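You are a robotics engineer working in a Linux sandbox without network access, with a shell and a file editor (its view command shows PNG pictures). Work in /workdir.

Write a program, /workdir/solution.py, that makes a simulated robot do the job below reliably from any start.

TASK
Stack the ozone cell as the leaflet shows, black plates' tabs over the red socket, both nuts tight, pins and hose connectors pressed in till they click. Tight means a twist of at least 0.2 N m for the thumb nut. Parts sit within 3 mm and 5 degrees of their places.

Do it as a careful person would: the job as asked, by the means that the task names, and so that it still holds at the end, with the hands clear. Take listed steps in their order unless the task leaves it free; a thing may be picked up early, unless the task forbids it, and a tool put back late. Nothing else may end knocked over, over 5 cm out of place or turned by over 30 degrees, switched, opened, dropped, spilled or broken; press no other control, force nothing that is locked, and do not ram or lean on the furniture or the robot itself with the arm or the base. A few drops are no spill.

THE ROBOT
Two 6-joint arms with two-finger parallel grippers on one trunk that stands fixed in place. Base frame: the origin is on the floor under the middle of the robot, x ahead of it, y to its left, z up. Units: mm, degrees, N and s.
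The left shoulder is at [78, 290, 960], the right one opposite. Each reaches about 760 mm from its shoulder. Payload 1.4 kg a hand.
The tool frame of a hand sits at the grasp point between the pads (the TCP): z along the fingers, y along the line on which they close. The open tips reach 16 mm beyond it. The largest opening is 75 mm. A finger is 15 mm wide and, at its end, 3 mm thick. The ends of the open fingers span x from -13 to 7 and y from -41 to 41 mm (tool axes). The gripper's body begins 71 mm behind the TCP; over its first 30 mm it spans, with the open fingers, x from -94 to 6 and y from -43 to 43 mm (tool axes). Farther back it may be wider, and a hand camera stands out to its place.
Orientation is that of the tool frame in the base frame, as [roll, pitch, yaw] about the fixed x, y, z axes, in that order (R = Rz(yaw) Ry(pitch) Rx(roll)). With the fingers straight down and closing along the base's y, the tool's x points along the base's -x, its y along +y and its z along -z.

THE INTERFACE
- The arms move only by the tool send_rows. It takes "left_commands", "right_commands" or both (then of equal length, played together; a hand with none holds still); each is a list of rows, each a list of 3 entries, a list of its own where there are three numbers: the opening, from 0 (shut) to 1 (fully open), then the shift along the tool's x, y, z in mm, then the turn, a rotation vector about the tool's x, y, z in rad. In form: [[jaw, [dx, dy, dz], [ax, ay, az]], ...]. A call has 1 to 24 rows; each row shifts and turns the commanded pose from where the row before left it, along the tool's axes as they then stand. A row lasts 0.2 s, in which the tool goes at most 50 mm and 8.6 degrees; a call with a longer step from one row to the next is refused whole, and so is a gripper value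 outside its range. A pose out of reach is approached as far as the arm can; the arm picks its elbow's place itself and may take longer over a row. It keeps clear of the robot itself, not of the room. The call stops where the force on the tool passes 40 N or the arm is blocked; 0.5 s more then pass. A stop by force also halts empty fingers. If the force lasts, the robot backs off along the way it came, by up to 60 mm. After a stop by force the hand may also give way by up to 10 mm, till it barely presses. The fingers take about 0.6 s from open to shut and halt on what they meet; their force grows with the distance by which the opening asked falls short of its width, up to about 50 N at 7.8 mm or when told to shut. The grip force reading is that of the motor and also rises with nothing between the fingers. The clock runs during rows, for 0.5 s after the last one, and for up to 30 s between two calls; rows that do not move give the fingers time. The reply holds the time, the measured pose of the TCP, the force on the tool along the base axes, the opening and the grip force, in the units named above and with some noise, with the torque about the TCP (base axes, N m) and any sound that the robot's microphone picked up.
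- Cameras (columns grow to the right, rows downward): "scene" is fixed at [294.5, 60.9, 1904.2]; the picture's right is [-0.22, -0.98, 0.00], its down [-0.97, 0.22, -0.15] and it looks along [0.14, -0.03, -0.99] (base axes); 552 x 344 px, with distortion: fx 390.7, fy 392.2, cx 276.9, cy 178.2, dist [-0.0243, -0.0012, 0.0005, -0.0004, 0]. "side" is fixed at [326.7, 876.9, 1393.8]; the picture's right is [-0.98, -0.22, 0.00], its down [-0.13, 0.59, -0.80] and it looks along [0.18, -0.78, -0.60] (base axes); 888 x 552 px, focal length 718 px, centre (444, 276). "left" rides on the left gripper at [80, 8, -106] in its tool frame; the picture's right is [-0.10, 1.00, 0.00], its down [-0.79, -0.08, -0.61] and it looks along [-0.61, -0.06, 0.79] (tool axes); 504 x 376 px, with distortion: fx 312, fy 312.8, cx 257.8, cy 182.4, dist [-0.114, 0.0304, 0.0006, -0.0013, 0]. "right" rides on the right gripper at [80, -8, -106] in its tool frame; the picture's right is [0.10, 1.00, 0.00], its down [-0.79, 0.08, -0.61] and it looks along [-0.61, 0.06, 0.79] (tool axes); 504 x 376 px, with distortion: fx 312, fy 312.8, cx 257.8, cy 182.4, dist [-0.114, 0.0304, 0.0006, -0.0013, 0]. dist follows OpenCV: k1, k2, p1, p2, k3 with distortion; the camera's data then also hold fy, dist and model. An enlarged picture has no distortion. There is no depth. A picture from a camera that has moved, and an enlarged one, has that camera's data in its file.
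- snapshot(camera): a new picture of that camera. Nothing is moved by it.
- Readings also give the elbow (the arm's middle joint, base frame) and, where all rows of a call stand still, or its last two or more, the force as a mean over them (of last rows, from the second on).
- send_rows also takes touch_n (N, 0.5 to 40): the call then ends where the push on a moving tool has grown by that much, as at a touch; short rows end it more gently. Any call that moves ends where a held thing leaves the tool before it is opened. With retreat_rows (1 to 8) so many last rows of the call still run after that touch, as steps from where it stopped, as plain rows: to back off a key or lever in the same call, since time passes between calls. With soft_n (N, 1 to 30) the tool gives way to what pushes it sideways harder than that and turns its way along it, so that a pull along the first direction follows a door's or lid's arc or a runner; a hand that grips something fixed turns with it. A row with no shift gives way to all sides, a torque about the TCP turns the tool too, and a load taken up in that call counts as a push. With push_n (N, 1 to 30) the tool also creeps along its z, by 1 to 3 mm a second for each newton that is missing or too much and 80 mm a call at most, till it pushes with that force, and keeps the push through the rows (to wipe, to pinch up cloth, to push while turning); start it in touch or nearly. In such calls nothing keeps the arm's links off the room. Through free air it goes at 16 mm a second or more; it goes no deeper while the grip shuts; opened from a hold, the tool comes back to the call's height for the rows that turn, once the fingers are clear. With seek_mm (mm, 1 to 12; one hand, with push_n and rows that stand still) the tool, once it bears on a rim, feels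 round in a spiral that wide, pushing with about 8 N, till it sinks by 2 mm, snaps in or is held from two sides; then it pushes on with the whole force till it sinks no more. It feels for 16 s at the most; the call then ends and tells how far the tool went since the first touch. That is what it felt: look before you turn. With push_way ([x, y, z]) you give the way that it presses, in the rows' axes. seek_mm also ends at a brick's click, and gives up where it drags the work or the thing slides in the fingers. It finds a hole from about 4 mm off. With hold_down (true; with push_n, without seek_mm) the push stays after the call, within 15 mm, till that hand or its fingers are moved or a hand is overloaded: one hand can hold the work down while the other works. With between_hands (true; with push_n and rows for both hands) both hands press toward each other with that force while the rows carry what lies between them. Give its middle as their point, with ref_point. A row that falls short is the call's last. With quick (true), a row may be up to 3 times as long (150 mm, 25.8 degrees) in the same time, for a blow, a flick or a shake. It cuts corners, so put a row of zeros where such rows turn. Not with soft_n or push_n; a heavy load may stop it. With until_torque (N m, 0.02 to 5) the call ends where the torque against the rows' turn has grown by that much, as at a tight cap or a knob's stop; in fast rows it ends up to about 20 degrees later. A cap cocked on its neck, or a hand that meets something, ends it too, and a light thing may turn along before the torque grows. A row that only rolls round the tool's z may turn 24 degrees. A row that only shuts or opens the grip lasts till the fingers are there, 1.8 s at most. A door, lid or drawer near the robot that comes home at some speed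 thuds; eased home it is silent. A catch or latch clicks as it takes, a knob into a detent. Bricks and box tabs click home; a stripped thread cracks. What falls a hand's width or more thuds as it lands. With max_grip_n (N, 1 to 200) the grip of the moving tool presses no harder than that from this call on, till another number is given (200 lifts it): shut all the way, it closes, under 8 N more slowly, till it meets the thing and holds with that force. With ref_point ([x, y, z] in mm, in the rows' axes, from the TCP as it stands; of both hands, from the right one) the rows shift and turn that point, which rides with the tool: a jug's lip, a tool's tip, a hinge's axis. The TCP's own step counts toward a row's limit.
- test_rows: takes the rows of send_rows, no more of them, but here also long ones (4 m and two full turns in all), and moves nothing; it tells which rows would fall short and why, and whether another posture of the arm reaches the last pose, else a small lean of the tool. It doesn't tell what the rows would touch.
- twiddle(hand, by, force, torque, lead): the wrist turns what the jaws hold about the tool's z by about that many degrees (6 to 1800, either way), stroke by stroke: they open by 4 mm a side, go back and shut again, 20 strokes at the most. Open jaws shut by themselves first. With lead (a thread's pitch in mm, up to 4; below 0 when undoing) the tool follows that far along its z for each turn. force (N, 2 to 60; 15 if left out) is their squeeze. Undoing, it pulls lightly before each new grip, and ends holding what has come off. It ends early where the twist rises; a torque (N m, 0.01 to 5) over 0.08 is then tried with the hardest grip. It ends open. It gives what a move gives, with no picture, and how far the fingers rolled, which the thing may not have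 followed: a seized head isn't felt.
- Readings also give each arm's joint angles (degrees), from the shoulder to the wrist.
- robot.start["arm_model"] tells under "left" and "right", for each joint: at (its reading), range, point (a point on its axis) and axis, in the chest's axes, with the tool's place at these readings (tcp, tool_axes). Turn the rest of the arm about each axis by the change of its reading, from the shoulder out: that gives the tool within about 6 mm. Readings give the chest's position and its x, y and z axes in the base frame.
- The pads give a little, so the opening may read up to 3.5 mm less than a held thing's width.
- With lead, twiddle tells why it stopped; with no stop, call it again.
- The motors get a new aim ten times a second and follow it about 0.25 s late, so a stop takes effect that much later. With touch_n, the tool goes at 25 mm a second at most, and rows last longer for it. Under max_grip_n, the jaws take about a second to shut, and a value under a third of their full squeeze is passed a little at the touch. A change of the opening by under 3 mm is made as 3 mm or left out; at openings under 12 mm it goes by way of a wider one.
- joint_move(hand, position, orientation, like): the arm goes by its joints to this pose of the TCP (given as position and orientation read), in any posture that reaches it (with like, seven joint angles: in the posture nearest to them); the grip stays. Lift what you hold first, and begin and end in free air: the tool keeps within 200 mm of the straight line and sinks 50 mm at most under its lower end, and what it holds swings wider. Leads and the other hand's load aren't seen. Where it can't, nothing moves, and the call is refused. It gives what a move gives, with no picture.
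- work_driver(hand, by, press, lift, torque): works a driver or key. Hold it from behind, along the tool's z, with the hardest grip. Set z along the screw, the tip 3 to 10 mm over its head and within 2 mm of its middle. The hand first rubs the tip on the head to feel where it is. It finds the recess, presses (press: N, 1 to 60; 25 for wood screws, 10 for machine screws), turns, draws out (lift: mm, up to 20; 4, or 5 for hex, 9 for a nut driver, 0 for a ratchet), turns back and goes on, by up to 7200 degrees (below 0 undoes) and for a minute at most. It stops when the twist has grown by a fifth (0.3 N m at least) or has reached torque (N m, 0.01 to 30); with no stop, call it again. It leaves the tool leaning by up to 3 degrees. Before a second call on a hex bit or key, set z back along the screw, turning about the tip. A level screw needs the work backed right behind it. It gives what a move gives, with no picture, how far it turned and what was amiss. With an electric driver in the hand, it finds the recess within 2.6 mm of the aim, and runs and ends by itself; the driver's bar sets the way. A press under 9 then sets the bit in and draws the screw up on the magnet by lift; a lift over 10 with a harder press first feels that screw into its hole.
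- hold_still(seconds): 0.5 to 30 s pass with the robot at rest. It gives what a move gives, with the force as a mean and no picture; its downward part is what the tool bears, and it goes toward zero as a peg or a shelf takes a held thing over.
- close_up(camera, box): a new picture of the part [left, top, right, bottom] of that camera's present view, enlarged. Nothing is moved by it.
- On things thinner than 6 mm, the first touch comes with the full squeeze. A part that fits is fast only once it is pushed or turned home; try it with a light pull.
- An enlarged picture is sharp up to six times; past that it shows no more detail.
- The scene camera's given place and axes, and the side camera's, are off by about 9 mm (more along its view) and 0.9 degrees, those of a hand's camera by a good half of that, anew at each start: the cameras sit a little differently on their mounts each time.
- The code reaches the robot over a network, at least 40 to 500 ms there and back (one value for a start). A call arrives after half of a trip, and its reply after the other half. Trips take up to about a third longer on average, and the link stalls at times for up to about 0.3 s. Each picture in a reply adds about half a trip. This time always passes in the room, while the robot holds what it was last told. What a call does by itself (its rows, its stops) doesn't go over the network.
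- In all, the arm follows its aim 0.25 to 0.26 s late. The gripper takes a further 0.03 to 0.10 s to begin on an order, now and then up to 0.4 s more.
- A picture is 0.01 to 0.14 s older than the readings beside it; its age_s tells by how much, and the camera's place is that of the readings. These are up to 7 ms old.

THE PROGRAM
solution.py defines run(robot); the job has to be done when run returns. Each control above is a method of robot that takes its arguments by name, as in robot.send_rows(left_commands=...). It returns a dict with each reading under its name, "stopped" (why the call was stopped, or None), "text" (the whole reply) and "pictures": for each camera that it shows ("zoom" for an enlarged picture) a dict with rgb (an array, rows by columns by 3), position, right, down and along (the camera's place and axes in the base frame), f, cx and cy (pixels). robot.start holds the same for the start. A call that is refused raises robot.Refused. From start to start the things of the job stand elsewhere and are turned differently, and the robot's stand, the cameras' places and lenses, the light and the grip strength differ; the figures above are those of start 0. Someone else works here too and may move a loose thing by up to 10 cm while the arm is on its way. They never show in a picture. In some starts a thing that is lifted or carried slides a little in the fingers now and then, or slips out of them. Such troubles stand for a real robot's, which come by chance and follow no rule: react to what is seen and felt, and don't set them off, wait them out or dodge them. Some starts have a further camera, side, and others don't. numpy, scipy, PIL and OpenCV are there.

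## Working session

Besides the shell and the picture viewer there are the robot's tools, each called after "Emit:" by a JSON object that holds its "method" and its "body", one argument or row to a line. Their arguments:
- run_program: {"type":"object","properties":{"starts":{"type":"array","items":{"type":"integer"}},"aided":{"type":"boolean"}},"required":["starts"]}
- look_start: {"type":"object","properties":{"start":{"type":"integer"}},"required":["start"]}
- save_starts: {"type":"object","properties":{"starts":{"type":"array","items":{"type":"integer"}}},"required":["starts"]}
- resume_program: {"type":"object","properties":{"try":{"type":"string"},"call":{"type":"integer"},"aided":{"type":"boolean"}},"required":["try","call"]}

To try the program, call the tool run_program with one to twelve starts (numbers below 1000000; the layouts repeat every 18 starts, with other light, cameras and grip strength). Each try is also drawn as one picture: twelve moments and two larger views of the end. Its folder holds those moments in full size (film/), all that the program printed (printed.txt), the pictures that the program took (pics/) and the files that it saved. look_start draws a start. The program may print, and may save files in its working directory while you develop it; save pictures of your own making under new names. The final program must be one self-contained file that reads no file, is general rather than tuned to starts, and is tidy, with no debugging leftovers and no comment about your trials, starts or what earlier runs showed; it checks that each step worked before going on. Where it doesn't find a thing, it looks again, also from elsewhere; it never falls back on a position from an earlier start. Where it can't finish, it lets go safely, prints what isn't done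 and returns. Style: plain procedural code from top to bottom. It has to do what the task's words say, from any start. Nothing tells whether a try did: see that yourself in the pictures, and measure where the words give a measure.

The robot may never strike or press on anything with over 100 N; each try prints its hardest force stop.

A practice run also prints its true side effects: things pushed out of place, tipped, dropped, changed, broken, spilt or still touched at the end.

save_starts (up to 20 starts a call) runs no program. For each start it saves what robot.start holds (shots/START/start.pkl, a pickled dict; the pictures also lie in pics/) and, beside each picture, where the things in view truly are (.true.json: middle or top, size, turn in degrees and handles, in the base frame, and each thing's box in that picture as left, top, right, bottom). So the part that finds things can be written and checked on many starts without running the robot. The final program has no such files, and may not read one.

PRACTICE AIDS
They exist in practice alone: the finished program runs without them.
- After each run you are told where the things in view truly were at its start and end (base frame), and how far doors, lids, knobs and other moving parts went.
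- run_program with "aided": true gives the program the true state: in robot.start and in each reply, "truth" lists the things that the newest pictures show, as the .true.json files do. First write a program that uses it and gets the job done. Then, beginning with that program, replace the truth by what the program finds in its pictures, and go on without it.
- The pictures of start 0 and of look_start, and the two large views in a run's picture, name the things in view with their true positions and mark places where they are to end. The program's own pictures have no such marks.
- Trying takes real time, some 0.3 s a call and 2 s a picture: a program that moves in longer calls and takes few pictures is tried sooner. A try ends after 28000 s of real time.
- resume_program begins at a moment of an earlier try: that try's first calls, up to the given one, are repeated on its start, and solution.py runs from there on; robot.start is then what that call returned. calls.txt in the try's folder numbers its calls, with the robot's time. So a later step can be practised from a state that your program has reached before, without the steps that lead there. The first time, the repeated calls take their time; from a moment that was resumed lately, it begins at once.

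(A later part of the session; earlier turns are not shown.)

View /workdir/tmp/m1.png

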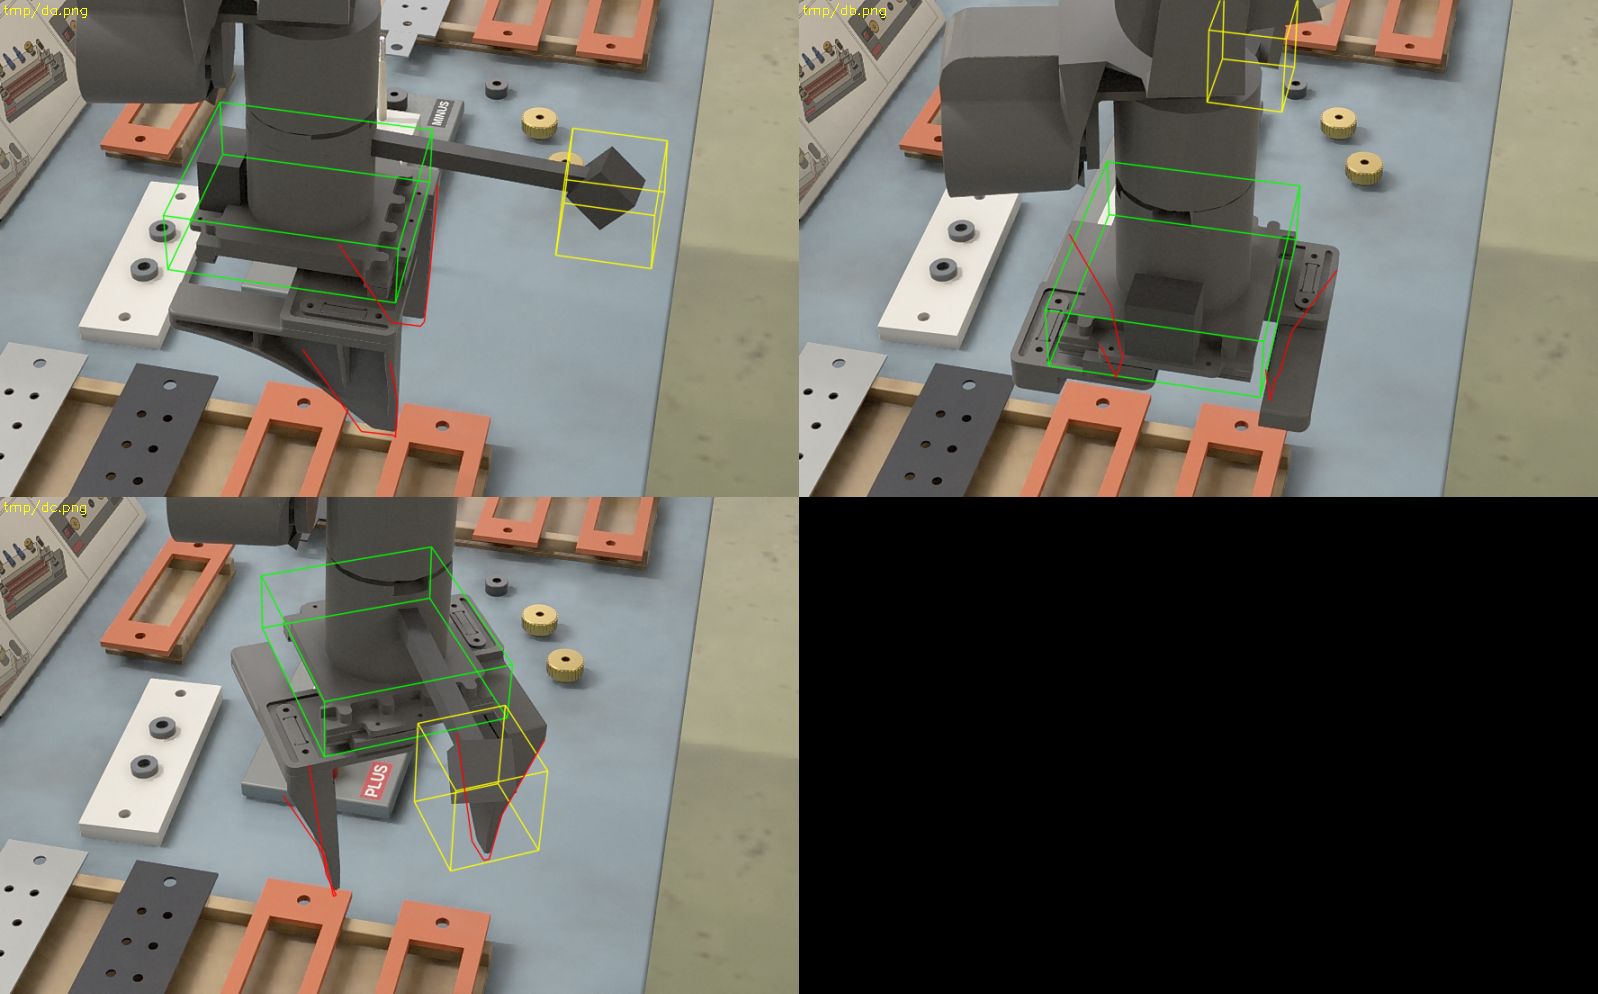

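```bash
cd /workdir && ls && wc -l src/*.py dev/*.py
```

```text
__pycache__
build.sh
dev
pics
runs
shots
solution.py
src
start0
tmp
  163 src/10_geometry.py
  134 src/20_models.py
  140 src/30_edges.py
  120 src/40_motion.py
  165 src/50_seeing.py
    2 dev/L.py
    7 dev/debug.py
   22 dev/dims.py
   84 dev/e10.py
   29 dev/e11.py
   20 dev/e12.py
   18 dev/e13.py
   22 dev/e2.py
   21 dev/e3.py
   12 dev/e4.py
   35 dev/kin.py
   80 dev/lib0.py
   18 dev/meas.py
    9 dev/t1.py
   13 dev/t10.py
   14 dev/t11.py
   15 dev/t12.py
   19 dev/t13.py
   27 dev/t2.py
   30 dev/t3.py
   14 dev/t4.py
   10 dev/t5.py
   11 dev/t6.py
   48 dev/t7.py
    8 dev/t8.py
  121 dev/vis0.py
 1431 total
```

```bash
cd /workdir && cat src/10_geometry.py src/20_models.py
```

```text
"""Builds the ozone cell: gaskets and plates, end plate, bushes, nuts, pins, hose connectors.

The overhead camera finds the parts roughly. The hand cameras then fit edge models to
them, which also tells how far the arms truly lie from their readings. Every part is
measured in the fingers before it is set down, and looked at again afterwards.
Lengths are in mm; poses are 4 x 4 matrices in the base frame.
"""
import cv2
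import numpy as np
from scipy.spatial.transform import Rotation

rad, deg, norm = np.radians, np.degrees, np.linalg.norm
UP = np.array([0.0, 0.0, 1.0])
TABLE = 740.0
SIDE = {'left': 1.0, 'right': -1.0}
OTHER = {'left': 'right', 'right': 'left'}

S = {}        # the robot, its last reply and the estimate of the arms' errors
ARM = {}      # per hand: commanded pose, jaw, camera mount, what it holds
THINGS = []   # everything known on the table


class Trouble(Exception):
    """A step did not work out."""


# ---------------------------------------------------------------- geometry

def rx(a):
    c, s = np.cos(a), np.sin(a)
    return np.array([[1, 0, 0], [0, c, -s], [0, s, c]])


def ry(a):
    c, s = np.cos(a), np.sin(a)
    return np.array([[c, 0, s], [0, 1, 0], [-s, 0, c]])


def rz(a):
    c, s = np.cos(a), np.sin(a)
    return np.array([[c, -s, 0], [s, c, 0], [0, 0, 1]])


def rotm(v):
    return cv2.Rodrigues(np.asarray(v, float))[0]


def rotvec(R):
    return Rotation.from_matrix(R).as_rotvec()


def pose(R=np.eye(3), p=(0, 0, 0)):
    T = np.eye(4)
    T[:3, :3], T[:3, 3] = R, p
    return T


def flat(x, y, z, yaw=0.0):
    return pose(rz(yaw), (x, y, z))


def inv(T):
    return pose(T[:3, :3].T, -T[:3, :3].T @ T[:3, 3])


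def apply(T, P):
    return np.asarray(P, float) @ T[:3, :3].T + T[:3, 3]


def nudged(T, x):
    """T, shifted and turned along its own axes by the six numbers x."""
    return T @ pose(rotm(x[3:]), x[:3])


def twist(D):
    return np.r_[D[:3, 3], rotvec(D[:3, :3])]


def shifted(T, v):
    return pose(T[:3, :3], T[:3, 3] + v)


def raised(T, dz):
    return shifted(T, UP * dz)


def yaw_of(T):
    return np.arctan2(T[1, 0], T[0, 0])


def wrap(a):
    return (a + np.pi) % (2 * np.pi) - np.pi


def unit(v):
    return v / norm(v)


def heading(a):
    return np.array([np.cos(a), np.sin(a), 0.0])


def downward(yaw, lean=0.0, way=0.0):
    """Tool axes with the fingers down, turned by yaw, and leant to point toward the azimuth way."""
    return rotm(heading(way - np.pi / 2) * lean) @ rz(yaw) @ np.diag([-1.0, 1.0, -1.0])


# ---------------------------------------------------------------- kinematics

JOINT_LOW = rad([-140, -80, 24, -87, -87, -117])
JOINT_HIGH = rad([140, 115, 172, 87, 87, 117])


def shoulder(hand):
    return np.array([60.0, 300.0 * SIDE[hand], 960.0])


def bearing(hand, p):
    d = p - shoulder(hand)
    return np.arctan2(d[1], d[0])


def reach_to(hand, p):
    return norm((p - shoulder(hand))[:2])


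def forward(hand, q):
    R = rz(q[0])
    p = shoulder(hand) + R @ [20, 0, 0]
    for angle, link in zip(q[1:4], ([0, 0, 264], [-60, 0, 245], [0, 0, 74])):
        R = R @ ry(angle)
        p = p + R @ link
    R = R @ rx(q[4]) @ rz(q[5])
    return pose(R, p + R @ [44, 0, 166.4])


def inverse(hand, T):
    """Joint angles for a tool pose, elbow up; None where it is out of reach."""
    w = apply(T, [-44, 0, -166.4]) - shoulder(hand)
    turn = np.arctan2(w[1], w[0])
    M = rz(-turn) @ T[:3, :3]
    pitch = np.arctan2(M[0, 2], M[2, 2]) % (2 * np.pi)
    r, z = np.hypot(w[0], w[1]) - 20 - 74 * np.sin(pitch), w[2] - 74 * np.cos(pitch)
    fore = np.hypot(60, 245)
    c = (r * r + z * z - 264 ** 2 - fore ** 2) / (2 * 264 * fore)
    if abs(c) > 1:
        return None
    bend = np.arccos(c)
    upper = np.arctan2(r, z) - np.arctan2(fore * np.sin(bend), 264 + fore * c)
    elbow = bend + np.arctan2(60, 245)
    return np.array([turn, upper, elbow, pitch - upper - elbow,
                     -np.arcsin(np.clip(M[1, 2], -1, 1)), np.arctan2(M[1, 0], M[1, 1])])


def jacobian(hand, q):
    """Motion of the TCP and turn of the tool, in base axes, for each joint."""
    T = forward(hand, q)
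    J = np.zeros((6, 6))
    for j, e in enumerate(np.eye(6) * 1e-5):
        U = forward(hand, q + e)
        D = U[:3, :3] @ T[:3, :3].T
        J[:, j] = np.r_[U[:3, 3] - T[:3, 3], D[2, 1], D[0, 2], D[1, 0]] / 1e-5
    return J
# ---------------------------------------------------------------- shapes of the parts

def box(x0, x1, y0, y1, z0, z1, foot=True):
    return 'box', np.array([x0, y0, z0], float), np.array([x1, y1, z1], float), foot


def rod(x, r, z0, z1, foot=True):
    return 'rod', x, 0.0, r, z0, z1, foot


def ring(x, y, r, z):
    return 'ring', x, y, r, z


def frame(x0, x1, y0, y1, z):
    return 'frame', x0, x1, y0, y1, z


STUD_X, SOCKET_X, PORT_X = 62.0, 98.5, 20.0
BED_Z, STUD_Z, SOCKET_Z = 24.0, 94.5, 22.0

PLATE = ([box(-75, 75, -26, 26, 0, 2), box(74, 109, -12, 12, 0, 2), ring(SOCKET_X, 0, 5, 2)]
         + [ring(x, 0, 4, 2) for x in (-STUD_X, STUD_X)]
         + [ring(x, y, 3, 2) for x in (-36, -12, 12, 36) for y in (-8, 8)])
PIN = [rod(0, 3, 0, 58), rod(0, 7.5, 59.5, 81)]
SHAPE = {
    'gasket': [box(-75, 75, -26, 26, 0, 5), frame(-46, 46, -16, 16, 5),
               ring(STUD_X, 0, 4, 5), ring(-STUD_X, 0, 4, 5)],
    'black plate': PLATE,
    'grey plate': PLATE,
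    'end plate': [box(-75, 75, -26, 26, 0, 12)]
    + [s for k in (-1, 1) for s in (ring(k * STUD_X, 0, 4, 12), rod(k * PORT_X, 9, 12, 18),
                                    ring(k * PORT_X, 0, 4.3, 18))],
    'base': [box(-119.4, 119.4, -49.7, 49.7, 0, 10), box(-75, 75, -26, 26, 10, BED_Z)]
    + [s for k in (-1, 1) for s in (rod(k * STUD_X, 3, BED_Z, STUD_Z), rod(k * SOCKET_X, 10, 10, SOCKET_Z),
                                    ring(k * SOCKET_X, 0, 3.2, SOCKET_Z),
                                    frame(k * SOCKET_X - 18, k * SOCKET_X + 18, 29, 43, 10.2))],
    'bush': [rod(0, 8.8, 0, 9.9), ring(0, 0, 3.6, 10)],
    'nut': [rod(0, 13, 6, 16), rod(0, 7, 0, 6), ring(0, 0, 3.2, 16)],
    'red pin': PIN,
    'black pin': PIN,
    'connector': [rod(0, 4, 0, 13), rod(0, 8, 13, 31), rod(0, 5, 31, 47)],
}

# Corners of a finger: x, thickness outward from the pad, z.
FINGER = np.array([[6, 0, 16], [7.4, 1.9, 14.6], [8.3, 6.4, -13.5], [7.6, 24.9, -55],
                   [-8.7, 0, 16.8], [-36.3, 0, -30]])
FINGER_EDGES = [(0, 1), (1, 2), (2, 3), (0, 4), (4, 5)]


def finger(points, side, width):
    return np.asarray(points, float) * [1, side, 1] + [0, side * width / 2, 0]


def segment(a, b, step):
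    a, b = np.array(a, float), np.array(b, float)
    n = max(1, int(norm(b - a) / step))
    return a + np.outer((np.arange(n) + 0.5) / n, b - a), np.tile(unit(b - a), (n, 1))


def circle(x, y, r, z, step):
    n = max(12, int(3 * np.pi * r / step))
    a = np.arange(n) * 2 * np.pi / n
    return (np.c_[x + r * np.cos(a), y + r * np.sin(a), np.full(n, z)],
            np.c_[-np.sin(a), np.cos(a), np.zeros(n)])


def hidden(shape, eye, P, grow=-0.3):
    """Which of the points P lie behind the shape's solids as seen from the eye."""
    d = P - eye
    d = np.where(np.abs(d) < 1e-9, 1e-9, d)
    end = 1 - 0.6 / norm(d, axis=1)
    out = np.zeros(len(P), bool)
    for s in shape:
        if s[0] == 'part':
            back = inv(s[2])
            out |= hidden(s[1], apply(back, eye), apply(back, P), grow)
            continue
        if s[0] == 'box':
            a, b = (s[1] - grow - eye) / d, (s[2] + grow - eye) / d
            t0, t1 = np.minimum(a, b).max(1), np.maximum(a, b).min(1)
        elif s[0] == 'rod':
            o = eye[:2] - s[1:3]
            A, B = (d[:, :2] ** 2).sum(1), d[:, :2] @ o
            root = np.sqrt(np.maximum(B * B - A * (o @ o - (s[3] + grow) ** 2), 0))
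            a, b = (s[4] - grow - eye[2]) / d[:, 2], (s[5] + grow - eye[2]) / d[:, 2]
            t0 = np.maximum((-B - root) / A, np.minimum(a, b))
            t1 = np.minimum((-B + root) / A, np.maximum(a, b))
        else:
            continue
        out |= (t0 < t1) & (t0 < end) & (t1 > 0)
    return out


def outline(shape, eye, step):
    """Points and tangents along those edges of a shape that the eye sees."""
    E = []
    for s in shape:
        if s[0] == 'part':
            P, t = outline(s[1], apply(inv(s[2]), eye), step)
            E.append((apply(s[2], P), t @ s[2][:3, :3].T))
        elif s[0] == 'line':
            E.append(segment(s[1], s[2], step))
        elif s[0] == 'ring':
            E.append(circle(*s[1:], step))
        elif s[0] == 'frame':
            _, x0, x1, y0, y1, z = s
            c = [(x0, y0, z), (x1, y0, z), (x1, y1, z), (x0, y1, z)]
            E += [segment(c[i - 1], c[i], step) for i in range(4)]
        elif s[0] == 'box':
            (x0, y0, z0), (x1, y1, z1) = s[1], s[2]
            c = [(x0, y0), (x1, y0), (x1, y1), (x0, y1)]
            faces = [eye[1] < y0, eye[0] > x1, eye[1] > y1, eye[0] < x0]
            for i in range(4):
                a, b = c[i], c[(i + 1) % 4]
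                E.append(segment((*a, z1), (*b, z1), step))
                if faces[i] and s[3]:
                    E.append(segment((*a, z0), (*b, z0), step))
                if (faces[i] or faces[i - 1]) and z1 - z0 > 6:
                    E.append(segment((*a, z0), (*a, z1), step))
        else:
            _, x, y, r, z0, z1, foot = s
            for z, cap in [(z1, eye[2] > z1)] + [(z0, eye[2] < z0)] * foot:
                P, t = circle(x, y, r, z, step)
                m = cap | (((eye[:2] - P[:, :2]) * (P[:, :2] - [x, y])).sum(1) > 0)
                E.append((P[m], t[m]))
            o = eye[:2] - [x, y]
            if norm(o) > 1.05 * r:
                for a in np.arctan2(o[1], o[0]) + np.array([1, -1]) * np.arccos(r / norm(o)):
                    c = (x + r * np.cos(a), y + r * np.sin(a))
                    E.append(segment((*c, z0), (*c, z1), step))
    P, t = (np.concatenate(a) for a in zip(*E))
    m = ~hidden(shape, eye, P)
    return P[m], t[m]
```

```bash
cd /workdir && cat src/30_edges.py src/40_motion.py src/50_seeing.py
```

```text
# ---------------------------------------------------------------- fitting shapes to pictures

def given_pose(pic):
    return pose(np.array([pic['right'], pic['down'], pic['along']]).T, pic['position'])


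def pixels(pic, c):
    """Pixel coordinates of points given in the camera's axes."""
    x = c[..., :2] / np.maximum(c[..., 2:], 1e-3)
    if 'dist' in pic:
        k1, k2, p1, p2, k3 = pic['dist']
        a, b = np.clip(x[..., 0], -3, 3), np.clip(x[..., 1], -3, 3)
        r2 = a * a + b * b
        g = 1 + np.minimum(r2, 2) * (k1 + np.minimum(r2, 2) * (k2 + np.minimum(r2, 2) * k3))
        x = np.stack([a * g + 2 * p1 * a * b + p2 * (r2 + 2 * a * a),
                      b * g + p1 * (r2 + 2 * b * b) + 2 * p2 * a * b], -1)
    return x * [pic['f'], pic.get('fy', pic['f'])] + [pic['cx'] - 0.5, pic['cy'] - 0.5]


def sample(image, uv):
    uv = uv.astype(np.float32)
    return cv2.remap(image, uv[..., 0], uv[..., 1], cv2.INTER_LINEAR)


def gradients(rgb, blur=0.8):
    im = cv2.GaussianBlur(16 * np.sqrt(rgb.astype(np.float32) + 8), (0, 0), blur)
    return cv2.Sobel(im, cv2.CV_32F, 1, 0, scale=1 / 8), cv2.Sobel(im, cv2.CV_32F, 0, 1, scale=1 / 8)


def prepared(pic):
    pic = dict(pic, free=np.ones(pic['rgb'].shape[:2], np.uint8), screens=[])
    pic['gx'], pic['gy'] = gradients(pic['rgb'])
    return pic


def edge_points(pic, shape, T, spacing=4):
    """The shape's unhidden edge points at pose T in the camera, with their pixels and normals."""
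    step = max(0.4, spacing * norm(T[:3, 3]) / pic['f'])
    P, t = outline(shape, inv(T)[:3, 3], step)
    c = apply(T, P)
    uv = pixels(pic, c)
    d = pixels(pic, c + 0.1 * t @ T[:3, :3].T) - uv
    n = np.c_[d[:, 1], -d[:, 0]] / (norm(d, axis=1, keepdims=True) + 1e-9)
    h, w = pic['free'].shape
    m = (c[:, 2] > 20) & (uv > 2).all(1) & (uv[:, 0] < w - 3) & (uv[:, 1] < h - 3)
    m[m] = pic['free'][uv[m, 1].round().astype(int), uv[m, 0].round().astype(int)] > 0
    for other, U in pic['screens']:
        m &= ~hidden(other, inv(U)[:3, 3], apply(inv(U), c), grow=1.0)
    return P[m], uv[m], n[m]


def nearest_edges(pic, uv, n, span):
    """Offset along each normal to the likeliest edge within span pixels, and its weight."""
    s = np.arange(-span - 1, span + 1.01, 0.5)
    X = uv[:, None] + s[None, :, None] * n[:, None]
    gx, gy = sample(pic['gx'], X), sample(pic['gy'], X)
    a, b = n[:, 0, None, None], n[:, 1, None, None]
    g = norm(gx * a + gy * b, axis=2)
    mid = g[:, 1:-1]
    peak = (mid >= g[:, :-2]) & (mid > g[:, 2:]) & (mid > 2) & (g > 1.5 * norm(gx * b - gy * a, axis=2))[:, 1:-1]
    score = peak * np.sqrt(mid) * np.exp(-0.5 * (s[1:-1] / (0.6 * span)) ** 2)
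    i, j = np.arange(len(uv)), score.argmax(1) + 1
    before, top, after = g[i, j - 1], g[i, j], g[i, j + 1]
    offset = s[j] + 0.25 * np.clip((before - after) / np.minimum(before - 2 * top + after, -1e-6), -1, 1)
    return offset, np.where(score.max(1) > 0, np.minimum(1, top / 8), 0)


def fit(pic, shape, T, prior, spans=(6, 4, 3, 2, 1.5, 1.5), T0=None):
    """Pull the shape onto the picture's edges.

    prior holds standard deviations (or an information matrix) about T0 in the shape's axes.
    Gives the pose, the share of edge points that match, their number and the information.
    """
    T0 = T if T0 is None else T0
    W = prior if np.ndim(prior) == 2 else np.diag(1 / np.square(prior))
    for span in spans:
        P, uv, n = edge_points(pic, shape, T)
        if len(P) < 8:
            return T, 0.0, 0, np.zeros((6, 6))
        offset, weight = nearest_edges(pic, uv, n, span)
        goal = (uv * n).sum(1) + offset
        for _ in range(3):
            u = (pixels(pic, apply(T, P)) * n).sum(1)
            J = np.array([((pixels(pic, apply(nudged(T, e), P)) * n).sum(1) - u) / e.sum()
                          for e in np.diag([0.01] * 3 + [1e-4] * 3)]).T
            r = goal - u
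            w = weight / (1 + (r / (0.3 * span)) ** 2) ** 2
            H = (J.T * w) @ J
            T = nudged(T, np.linalg.solve(H + W, (J.T * w) @ r - W @ twist(inv(T0) @ T)))
    return T, float(((np.abs(r) < 1) & (weight > 0.25)).mean()), len(P), H


def edge_maps(gx, gy, free, blur):
    """For eight directions, how clearly an edge of that direction runs near each pixel."""
    maps = []
    for a in np.arange(8) * np.pi / 8:
        g = norm(gx * np.cos(a) + gy * np.sin(a), axis=2) - norm(gy * np.cos(a) - gx * np.sin(a), axis=2)
        g = np.maximum(g - 0.5, 0)
        g = cv2.dilate((g / (g + 5) * free).astype(np.float32), np.ones((2 * blur - 1, 2 * blur - 1), np.uint8))
        maps.append(cv2.GaussianBlur(g, (0, 0), 0.6 * blur))
    return np.array(maps)


def search(pic, shape, T, shift, turn=0, blur=2, axes=(0, 1), about=2):
    """Slide the shape along two of its axes and turn it about one; gives the pose that fits best."""
    if ('maps', blur) not in pic:
        pic['maps', blur] = edge_maps(pic['gx'], pic['gy'], pic['free'], blur)
    maps = pic['maps', blur]
    h, w = maps.shape[1:]
    step = 1.3 * blur * norm(T[:3, 3]) / pic['f']
    lines = [np.arange(-(s // step), s // step + 1) * step for s in np.broadcast_to(shift, 2)]
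    G = np.zeros((len(lines[0]) * len(lines[1]), 3))
    G[:, axes] = np.array(np.meshgrid(*lines)).reshape(2, -1).T
    best = (T, 0.0)
    for a in np.arange(-turn, turn + 0.1, 2.0):
        R = rotm(np.eye(3)[about] * rad(a))
        P, uv, n = edge_points(pic, shape, T @ pose(R), 7)
        if len(P) < 8:
            continue
        way = np.round(np.arctan2(n[:, 1], n[:, 0]) * 8 / np.pi).astype(int) % 8
        U = pixels(pic, apply(T @ pose(R), P)[None] + (G @ T[:3, :3].T)[:, None]).round().astype(int)
        score = maps[way[None], U[..., 1].clip(0, h - 1), U[..., 0].clip(0, w - 1)].mean(1)
        if score.max() > best[1]:
            best = (T @ pose(R, G[score.argmax()]), score.max())
    return best


def fit_mount(pic, mount, width):
    """Where the hand's camera truly sits, from the outline of the open fingers."""
    shape = [('line', *finger(FINGER[[a, b]], side, width)) for side in (-1, 1) for a, b in FINGER_EDGES]
    T0 = inv(mount)
    best = (0.0, mount)
    for depth in (-8, -4, 0, 4, 8):
        along = pose(p=shifted(T0, [0, 0, depth])[:3, 3])
        turned = [('line', T0[:3, :3] @ s[1], T0[:3, :3] @ s[2]) for s in shape]
        U = search(pic, turned, along, 11)[0] @ pose(T0[:3, :3])
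        U, share, _, _ = fit(pic, shape, U, [8, 8, 8, 0.004, 0.004, 0.004], T0=T0)
        if share > best[0]:
            best = (share, inv(U))
    return best[1], best[0]
# ---------------------------------------------------------------- moving the arms

# Swings a little wider than each joint's friction; fading out, they bring a joint to rest on its aim.
SHAKE = rad([0.45, 1.5, 1.0, 0.9, 0.9, 0.6])


def call(name, **arguments):
    S['reply'] = getattr(S['robot'], name)(**arguments)
    return S['reply']


def reading(hand):
    reply = S['reply']
    R = Rotation.from_euler('xyz', reply[hand + '_orientation'], degrees=True).as_matrix()
    return pose(R, reply[hand + '_position'])


def read_joints(hand):
    q = inverse(hand, reading(hand))
    if q is None:
        a, s = rad(S['reply'][hand + '_joint angles']), SIDE[hand]
        q = np.array([-s * a[0], a[1], a[3], a[4], -s * (a[5] - np.pi / 2), -s * a[6]])
    return q


def offsets(hand):
    """How far the joints truly stand from their readings."""
    x = S['x'][ARM[hand]['slot']:][:12]
    return x[:6] + x[6:]


def tool(hand):
    """Where the tool truly is."""
    return forward(hand, read_joints(hand) + offsets(hand))


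def aim(hand):
    """Where the tool is truly meant to be."""
    return forward(hand, ARM[hand]['q'] + offsets(hand))


def joints_for(hand, T):
    q = inverse(hand, T)
    if q is None:
        raise Trouble('a pose is out of reach')
    return q - offsets(hand)


def width(hand):
    return S['reply'][hand + '_grip_width']


def resync(hand):
    ARM[hand].update(q=read_joints(hand), sent=reading(hand), trim=np.zeros(6))


def play(hand, path, jaw=None, pace=1.0, **options):
    """Send the arm through joint aims, in rows short enough. False where a call was stopped."""
    arm = ARM[hand]
    arm['jaw'] = arm['jaw'] if jaw is None else float(np.clip(jaw / 75, 0, 1))
    steps, last = [], arm['q']
    for q in path:
        n = 1
        while True:
            poses = [forward(hand, last + (q - last) * k / n) for k in range(n + 1)]
            moves = np.array([twist(inv(a) @ b) for a, b in zip(poses, poses[1:])])
            excess = max(norm(moves[:, :3], axis=1).max() / 45, norm(moves[:, 3:], axis=1).max() / rad(7.5)) / pace
            if excess <= 1:
                break
            n = int(n * excess) + 1
        steps += [last + (q - last) * k / n for k in range(1, n + 1)]
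        last = q
    for i in range(0, len(steps), 24):
        rows = []
        for q in steps[i:i + 24]:
            # The robot takes rows to 0.1 mm and 0.01 degrees; what is cut off goes into the next row.
            move = twist(inv(arm['sent']) @ forward(hand, q + arm['trim']))
            move = np.r_[move[:3].round(1), rad(deg(move[3:]).round(2))]
            rows.append([arm['jaw'], move[:3].tolist(), move[3:].tolist()])
            arm.update(q=q, sent=nudged(arm['sent'], move))
        if call('send_rows', **{hand + '_commands': rows}, **options)['stopped']:
            resync(hand)
            return False
    return True


def between(A, B, n):
    turn = rotvec(A[:3, :3].T @ B[:3, :3])
    return [pose(A[:3, :3] @ rotm(turn * k / n), A[:3, 3] + (B[:3, 3] - A[:3, 3]) * k / n) for k in range(1, n + 1)]


def line(hand, T, step=20.0, shake=0.0, **options):
    """Go straight to T; with shake, the joints quiver on the way so that friction does not hold them back."""
    A = aim(hand)
    n = int(max(norm(T[:3, 3] - A[:3, 3]) / step, deg(norm(twist(inv(A) @ T)[3:])) / 5)) + 1
    path = [joints_for(hand, U) + SHAKE * shake * (-1) ** k for k, U in enumerate(between(A, T, n))]
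    return play(hand, path + [joints_for(hand, T)] * bool(shake), **options)


def quiver(hand, T, shake=1.0, rows=16):
    q = joints_for(hand, T)
    return play(hand, [q + SHAKE * shake * (1 - k / rows) * (-1) ** k for k in range(rows)] + [q])


def settle(hand, T, tolerance=0.7, tries=4):
    """Bring the tool to rest on T in free air, trimming the aim by what it still misses."""
    arm = ARM[hand]
    for _ in range(tries):
        quiver(hand, T)
        miss = twist(inv(tool(hand)) @ T)
        if norm(miss[:3]) < tolerance and norm(miss[3:]) < rad(tolerance / 2):
            break
        change = 0.7 * (joints_for(hand, T) - read_joints(hand))
        arm['trim'] = arm['trim'] + change
        arm['q'] = arm['q'] - change


def jaws(hand, opening, **options):
    play(hand, [ARM[hand]['q']], jaw=opening, **options)
    return width(hand)
# ---------------------------------------------------------------- keeping track of arms, cameras and things

# One Kalman filter holds the error of the overhead camera, each arm's fixed joint offsets, the
# part of them that changes with posture, and the pose of each thing (in base axes, about its origin).
FIXED_SD = rad([2, 2.5, 2.5, 2.5, 2.5, 4])
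DRIFT_SD = rad([0.2, 0.3, 0.3, 0.35, 0.35, 0.35])
PLAY_SD = rad([0.1, 0.05, 0.05, 0.06, 0.06, 0.1])
FIT_SD = np.r_[0.2, 0.2, 0.4, rad([0.25, 0.2, 0.12])]
RESTING = np.r_[0.4, rad([0.3, 0.3])]
OCCLUDERS = [[[7, 0, 17.5], [-10, 0, 17.5], [8.5, 3.5, 16], [-10, 3.5, 16], [9, 7.5, -14], [9, 0, -14],
              [-29, 0, -14], [-29, 7.5, -14]],
             [[9, 7.5, -14], [9, 0, -14], [-29, 0, -14], [-29, 7.5, -14], [9, 27, -56], [9, 0, -56],
              [-60, 0, -56], [-60, 27, -56]],
             [[9, 27, -56], [9, 0, -56], [-60, 0, -56], [-60, 27, -56], [9, 40, -75], [-95, 40, -69],
              [-95, 0, -69], [9, 0, -75]]]


def new_slot(sd):
    slot = len(S['x'])
    S['x'], S['P'] = np.r_[S['x'], np.zeros(len(sd))], np.pad(S['P'], (0, len(sd)))
    S['P'][slot:, slot:] = np.diag(np.square(sd))
    return slot


def set_pose(thing, T, shift, turn=5.0, resting=RESTING):
    """Start afresh with a thing's pose, known to within shift mm and turn degrees."""
    i = slice(thing['slot'], thing['slot'] + 6)
    S['P'][i, :] = S['P'][:, i] = 0
    S['P'][i, i] = np.diag(np.square(np.r_[shift, shift, resting, rad(turn)]))
    thing['T'] = T


def add_thing(kind, T, shift, turn=5.0):
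    thing = {'kind': kind, 'shape': SHAPE[kind], 'slot': new_slot(np.ones(6)), 'state': 'loose'}
    set_pose(thing, T, shift, turn)
    THINGS.append(thing)
    return thing


def moved_by(T, x):
    return pose(rotm(x[3:]) @ T[:3, :3], T[:3, 3] + x[:3])


def camera_of(pic):
    """The camera's true pose, its motion per unit of each state, and the point that this motion refers to."""
    J = np.zeros((6, len(S['x'])))
    if 'hand' not in pic:
        J[:, :6] = np.eye(6)
        C = moved_by(given_pose(pic), S['x'][:6])
        return C, J, C[:3, 3]
    hand = pic['hand']
    q, slot = pic['q'] + offsets(hand), ARM[hand]['slot']
    J[:, slot:slot + 12] = np.tile(jacobian(hand, q), 2)
    T = forward(hand, q)
    return T @ ARM[hand]['mount'], J, T[:3, 3]


def expected(pic, thing):
    """A thing's pose in the camera, and how it changes (along its own axes) with the states."""
    C, J, pivot = camera_of(pic)
    J[:3] += np.cross(J[3:].T, thing['T'][:3, 3] - pivot).T
    J = -J
    J[:, thing['slot']:thing['slot'] + 6] = np.eye(6)
    return inv(C) @ thing['T'], np.kron(np.eye(2), thing['T'][:3, :3].T) @ J


def absorb(pic, thing, seen, H):
    """Correct all states by a thing's pose as fitted in a picture, with information H."""
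    H = np.linalg.solve(np.eye(6) + H @ np.diag(FIT_SD ** 2), H)
    x0, poses, dx = S['x'], [t['T'] for t in THINGS], np.zeros(len(S['x']))
    for _ in range(3):
        T, J = expected(pic, thing)
        K = S['P'] @ J.T @ np.linalg.solve(np.eye(6) + H @ J @ S['P'] @ J.T, H)
        dx = K @ (twist(inv(T) @ seen) + J @ dx)
        S['x'] = x0 + dx
        for t, T in zip(THINGS, poses):
            t['T'] = moved_by(T, dx[t['slot']:t['slot'] + 6])
    P = S['P'] - K @ J @ S['P']
    S['P'] = (P + P.T) / 2


def age(hand, q):
    """Let the changing part of an arm's offsets fade with the way it has gone since its last picture."""
    arm = ARM[hand]
    way = norm(q - arm['seen at'])
    keep = np.exp(-way / rad(40))
    i = slice(arm['slot'] + 6, arm['slot'] + 12)
    S['x'][i] *= keep
    S['P'][i, :] *= keep
    S['P'][:, i] *= keep
    S['P'][i, i] += np.diag((1 - keep ** 2) * DRIFT_SD ** 2 + min(1.0, way / rad(0.5)) * PLAY_SD ** 2)
    arm['seen at'] = q


def photo(hand, centre=None, span=None):
    """A picture from a hand; with a centre, enlarged to about span mm round that point."""
    arm = ARM[hand]
    q = read_joints(hand)
    age(hand, q)
    if centre is None:
        pic = call_camera('snapshot', camera=hand)
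    else:
        c = apply(inv(tool(hand) @ arm['mount']), centre)
        h, w = arm['lens']['rgb'].shape[:2]
        half = np.array([w, h]) / 2 * np.clip(span * arm['lens']['f'] / max(c[2], 30) / h, 0.25, 0.9)
        mid = np.clip(pixels(arm['lens'], c), half, [w, h] - half)
        pic = call_camera('close_up', camera=hand, box=[int(v) for v in np.r_[mid - half, mid + half]])
    pic.update(hand=hand, q=q)
    back = inv(arm['mount'])
    for side in (-1, 1):
        for corners in OCCLUDERS:
            c = apply(back, finger(corners, side, width(hand)))
            c[:, 2] = np.maximum(c[:, 2], 15)
            hull = cv2.convexHull(pixels(pic, c).clip(-3000, 3000).round().astype(np.int32))
            cv2.fillConvexPoly(pic['free'], hull, 0)
    body = pixels(pic, apply(back, [[x, y, z] for x, z in ((10, -66), (-95, -66), (10, -95)) for y in (-60, 0, 60)]))
    cv2.fillConvexPoly(pic['free'], cv2.convexHull(body.clip(-3000, 3000).round().astype(np.int32)), 0)
    pic['free'] = cv2.erode(pic['free'], np.ones((5, 5), np.uint8))
    return pic


def call_camera(name, **arguments):
    pictures = getattr(S['robot'], name)(**arguments)['pictures']
    return prepared(pictures['zoom' if name == 'close_up' else arguments['camera']])


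def set_screens(pic, but):
    """Note which other things may hide edges in this picture."""
    back = inv(camera_of(pic)[0])
    pic['screens'] = [(t['shape'], back @ t['T']) for t in THINGS
                      if t is not but and t['state'] in ('loose', 'set') and norm((t['T'] - but['T'])[:2, 3]) < 200]
    held = ARM[pic['hand']]['held'] if 'hand' in pic else None
    if held is not None and held is not but:
        pic['screens'].append((held['shape'], inv(ARM[pic['hand']]['mount']) @ held['grip']))


def observe(pic, thing, least=0.55, start=None):
    """Find a resting thing near where it is expected and correct the states; gives the share of edges found."""
    set_screens(pic, thing)
    T0, J = expected(pic, thing)
    spread = J @ S['P'] @ J.T + np.diag(FIT_SD ** 2)
    sd = np.sqrt(np.diag(spread))
    T = T0 if start is None else start
    if start is None and sd[:2].max() * pic['f'] / norm(T0[:3, 3]) > 2.5:
        T = search(pic, thing['shape'], T0, min(3 * sd[:2].max(), 35), 2 * int(min(1.5 * deg(sd[5]), 6)))[0]
    T, share, count, H = fit(pic, thing['shape'], T, np.linalg.inv(spread), T0=T0)
    miss = twist(inv(T0) @ T)
    S['last fit'] = (T, share, count, miss @ np.linalg.solve(spread, miss))
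    if count < 20 or share < least or miss @ np.linalg.solve(spread, miss) > 50:
        return 0.0
    absorb(pic, thing, T, H / 2)
    return share


def begin(robot):
    S.clear(), ARM.clear(), THINGS.clear()
    S.update(robot=robot, reply=robot.start, x=np.zeros(0), P=np.zeros((0, 0)))
    new_slot(np.r_[8, 8, 12, rad([0.8, 0.8, 0.8])])
    for hand, side in SIDE.items():
        lens = robot.start['pictures'][hand]
        q = read_joints(hand)
        mount = pose((inv(reading(hand)) @ given_pose(lens))[:3, :3], [80, 8 * side, -106.5])
        ARM[hand] = {'slot': new_slot(np.r_[FIXED_SD, DRIFT_SD]), 'seen at': q, 'jaw': 1.0, 'held': None,
                     'lens': lens, 'mount': fit_mount(prepared(lens), mount, width(hand))[0]}
        resync(hand)
```

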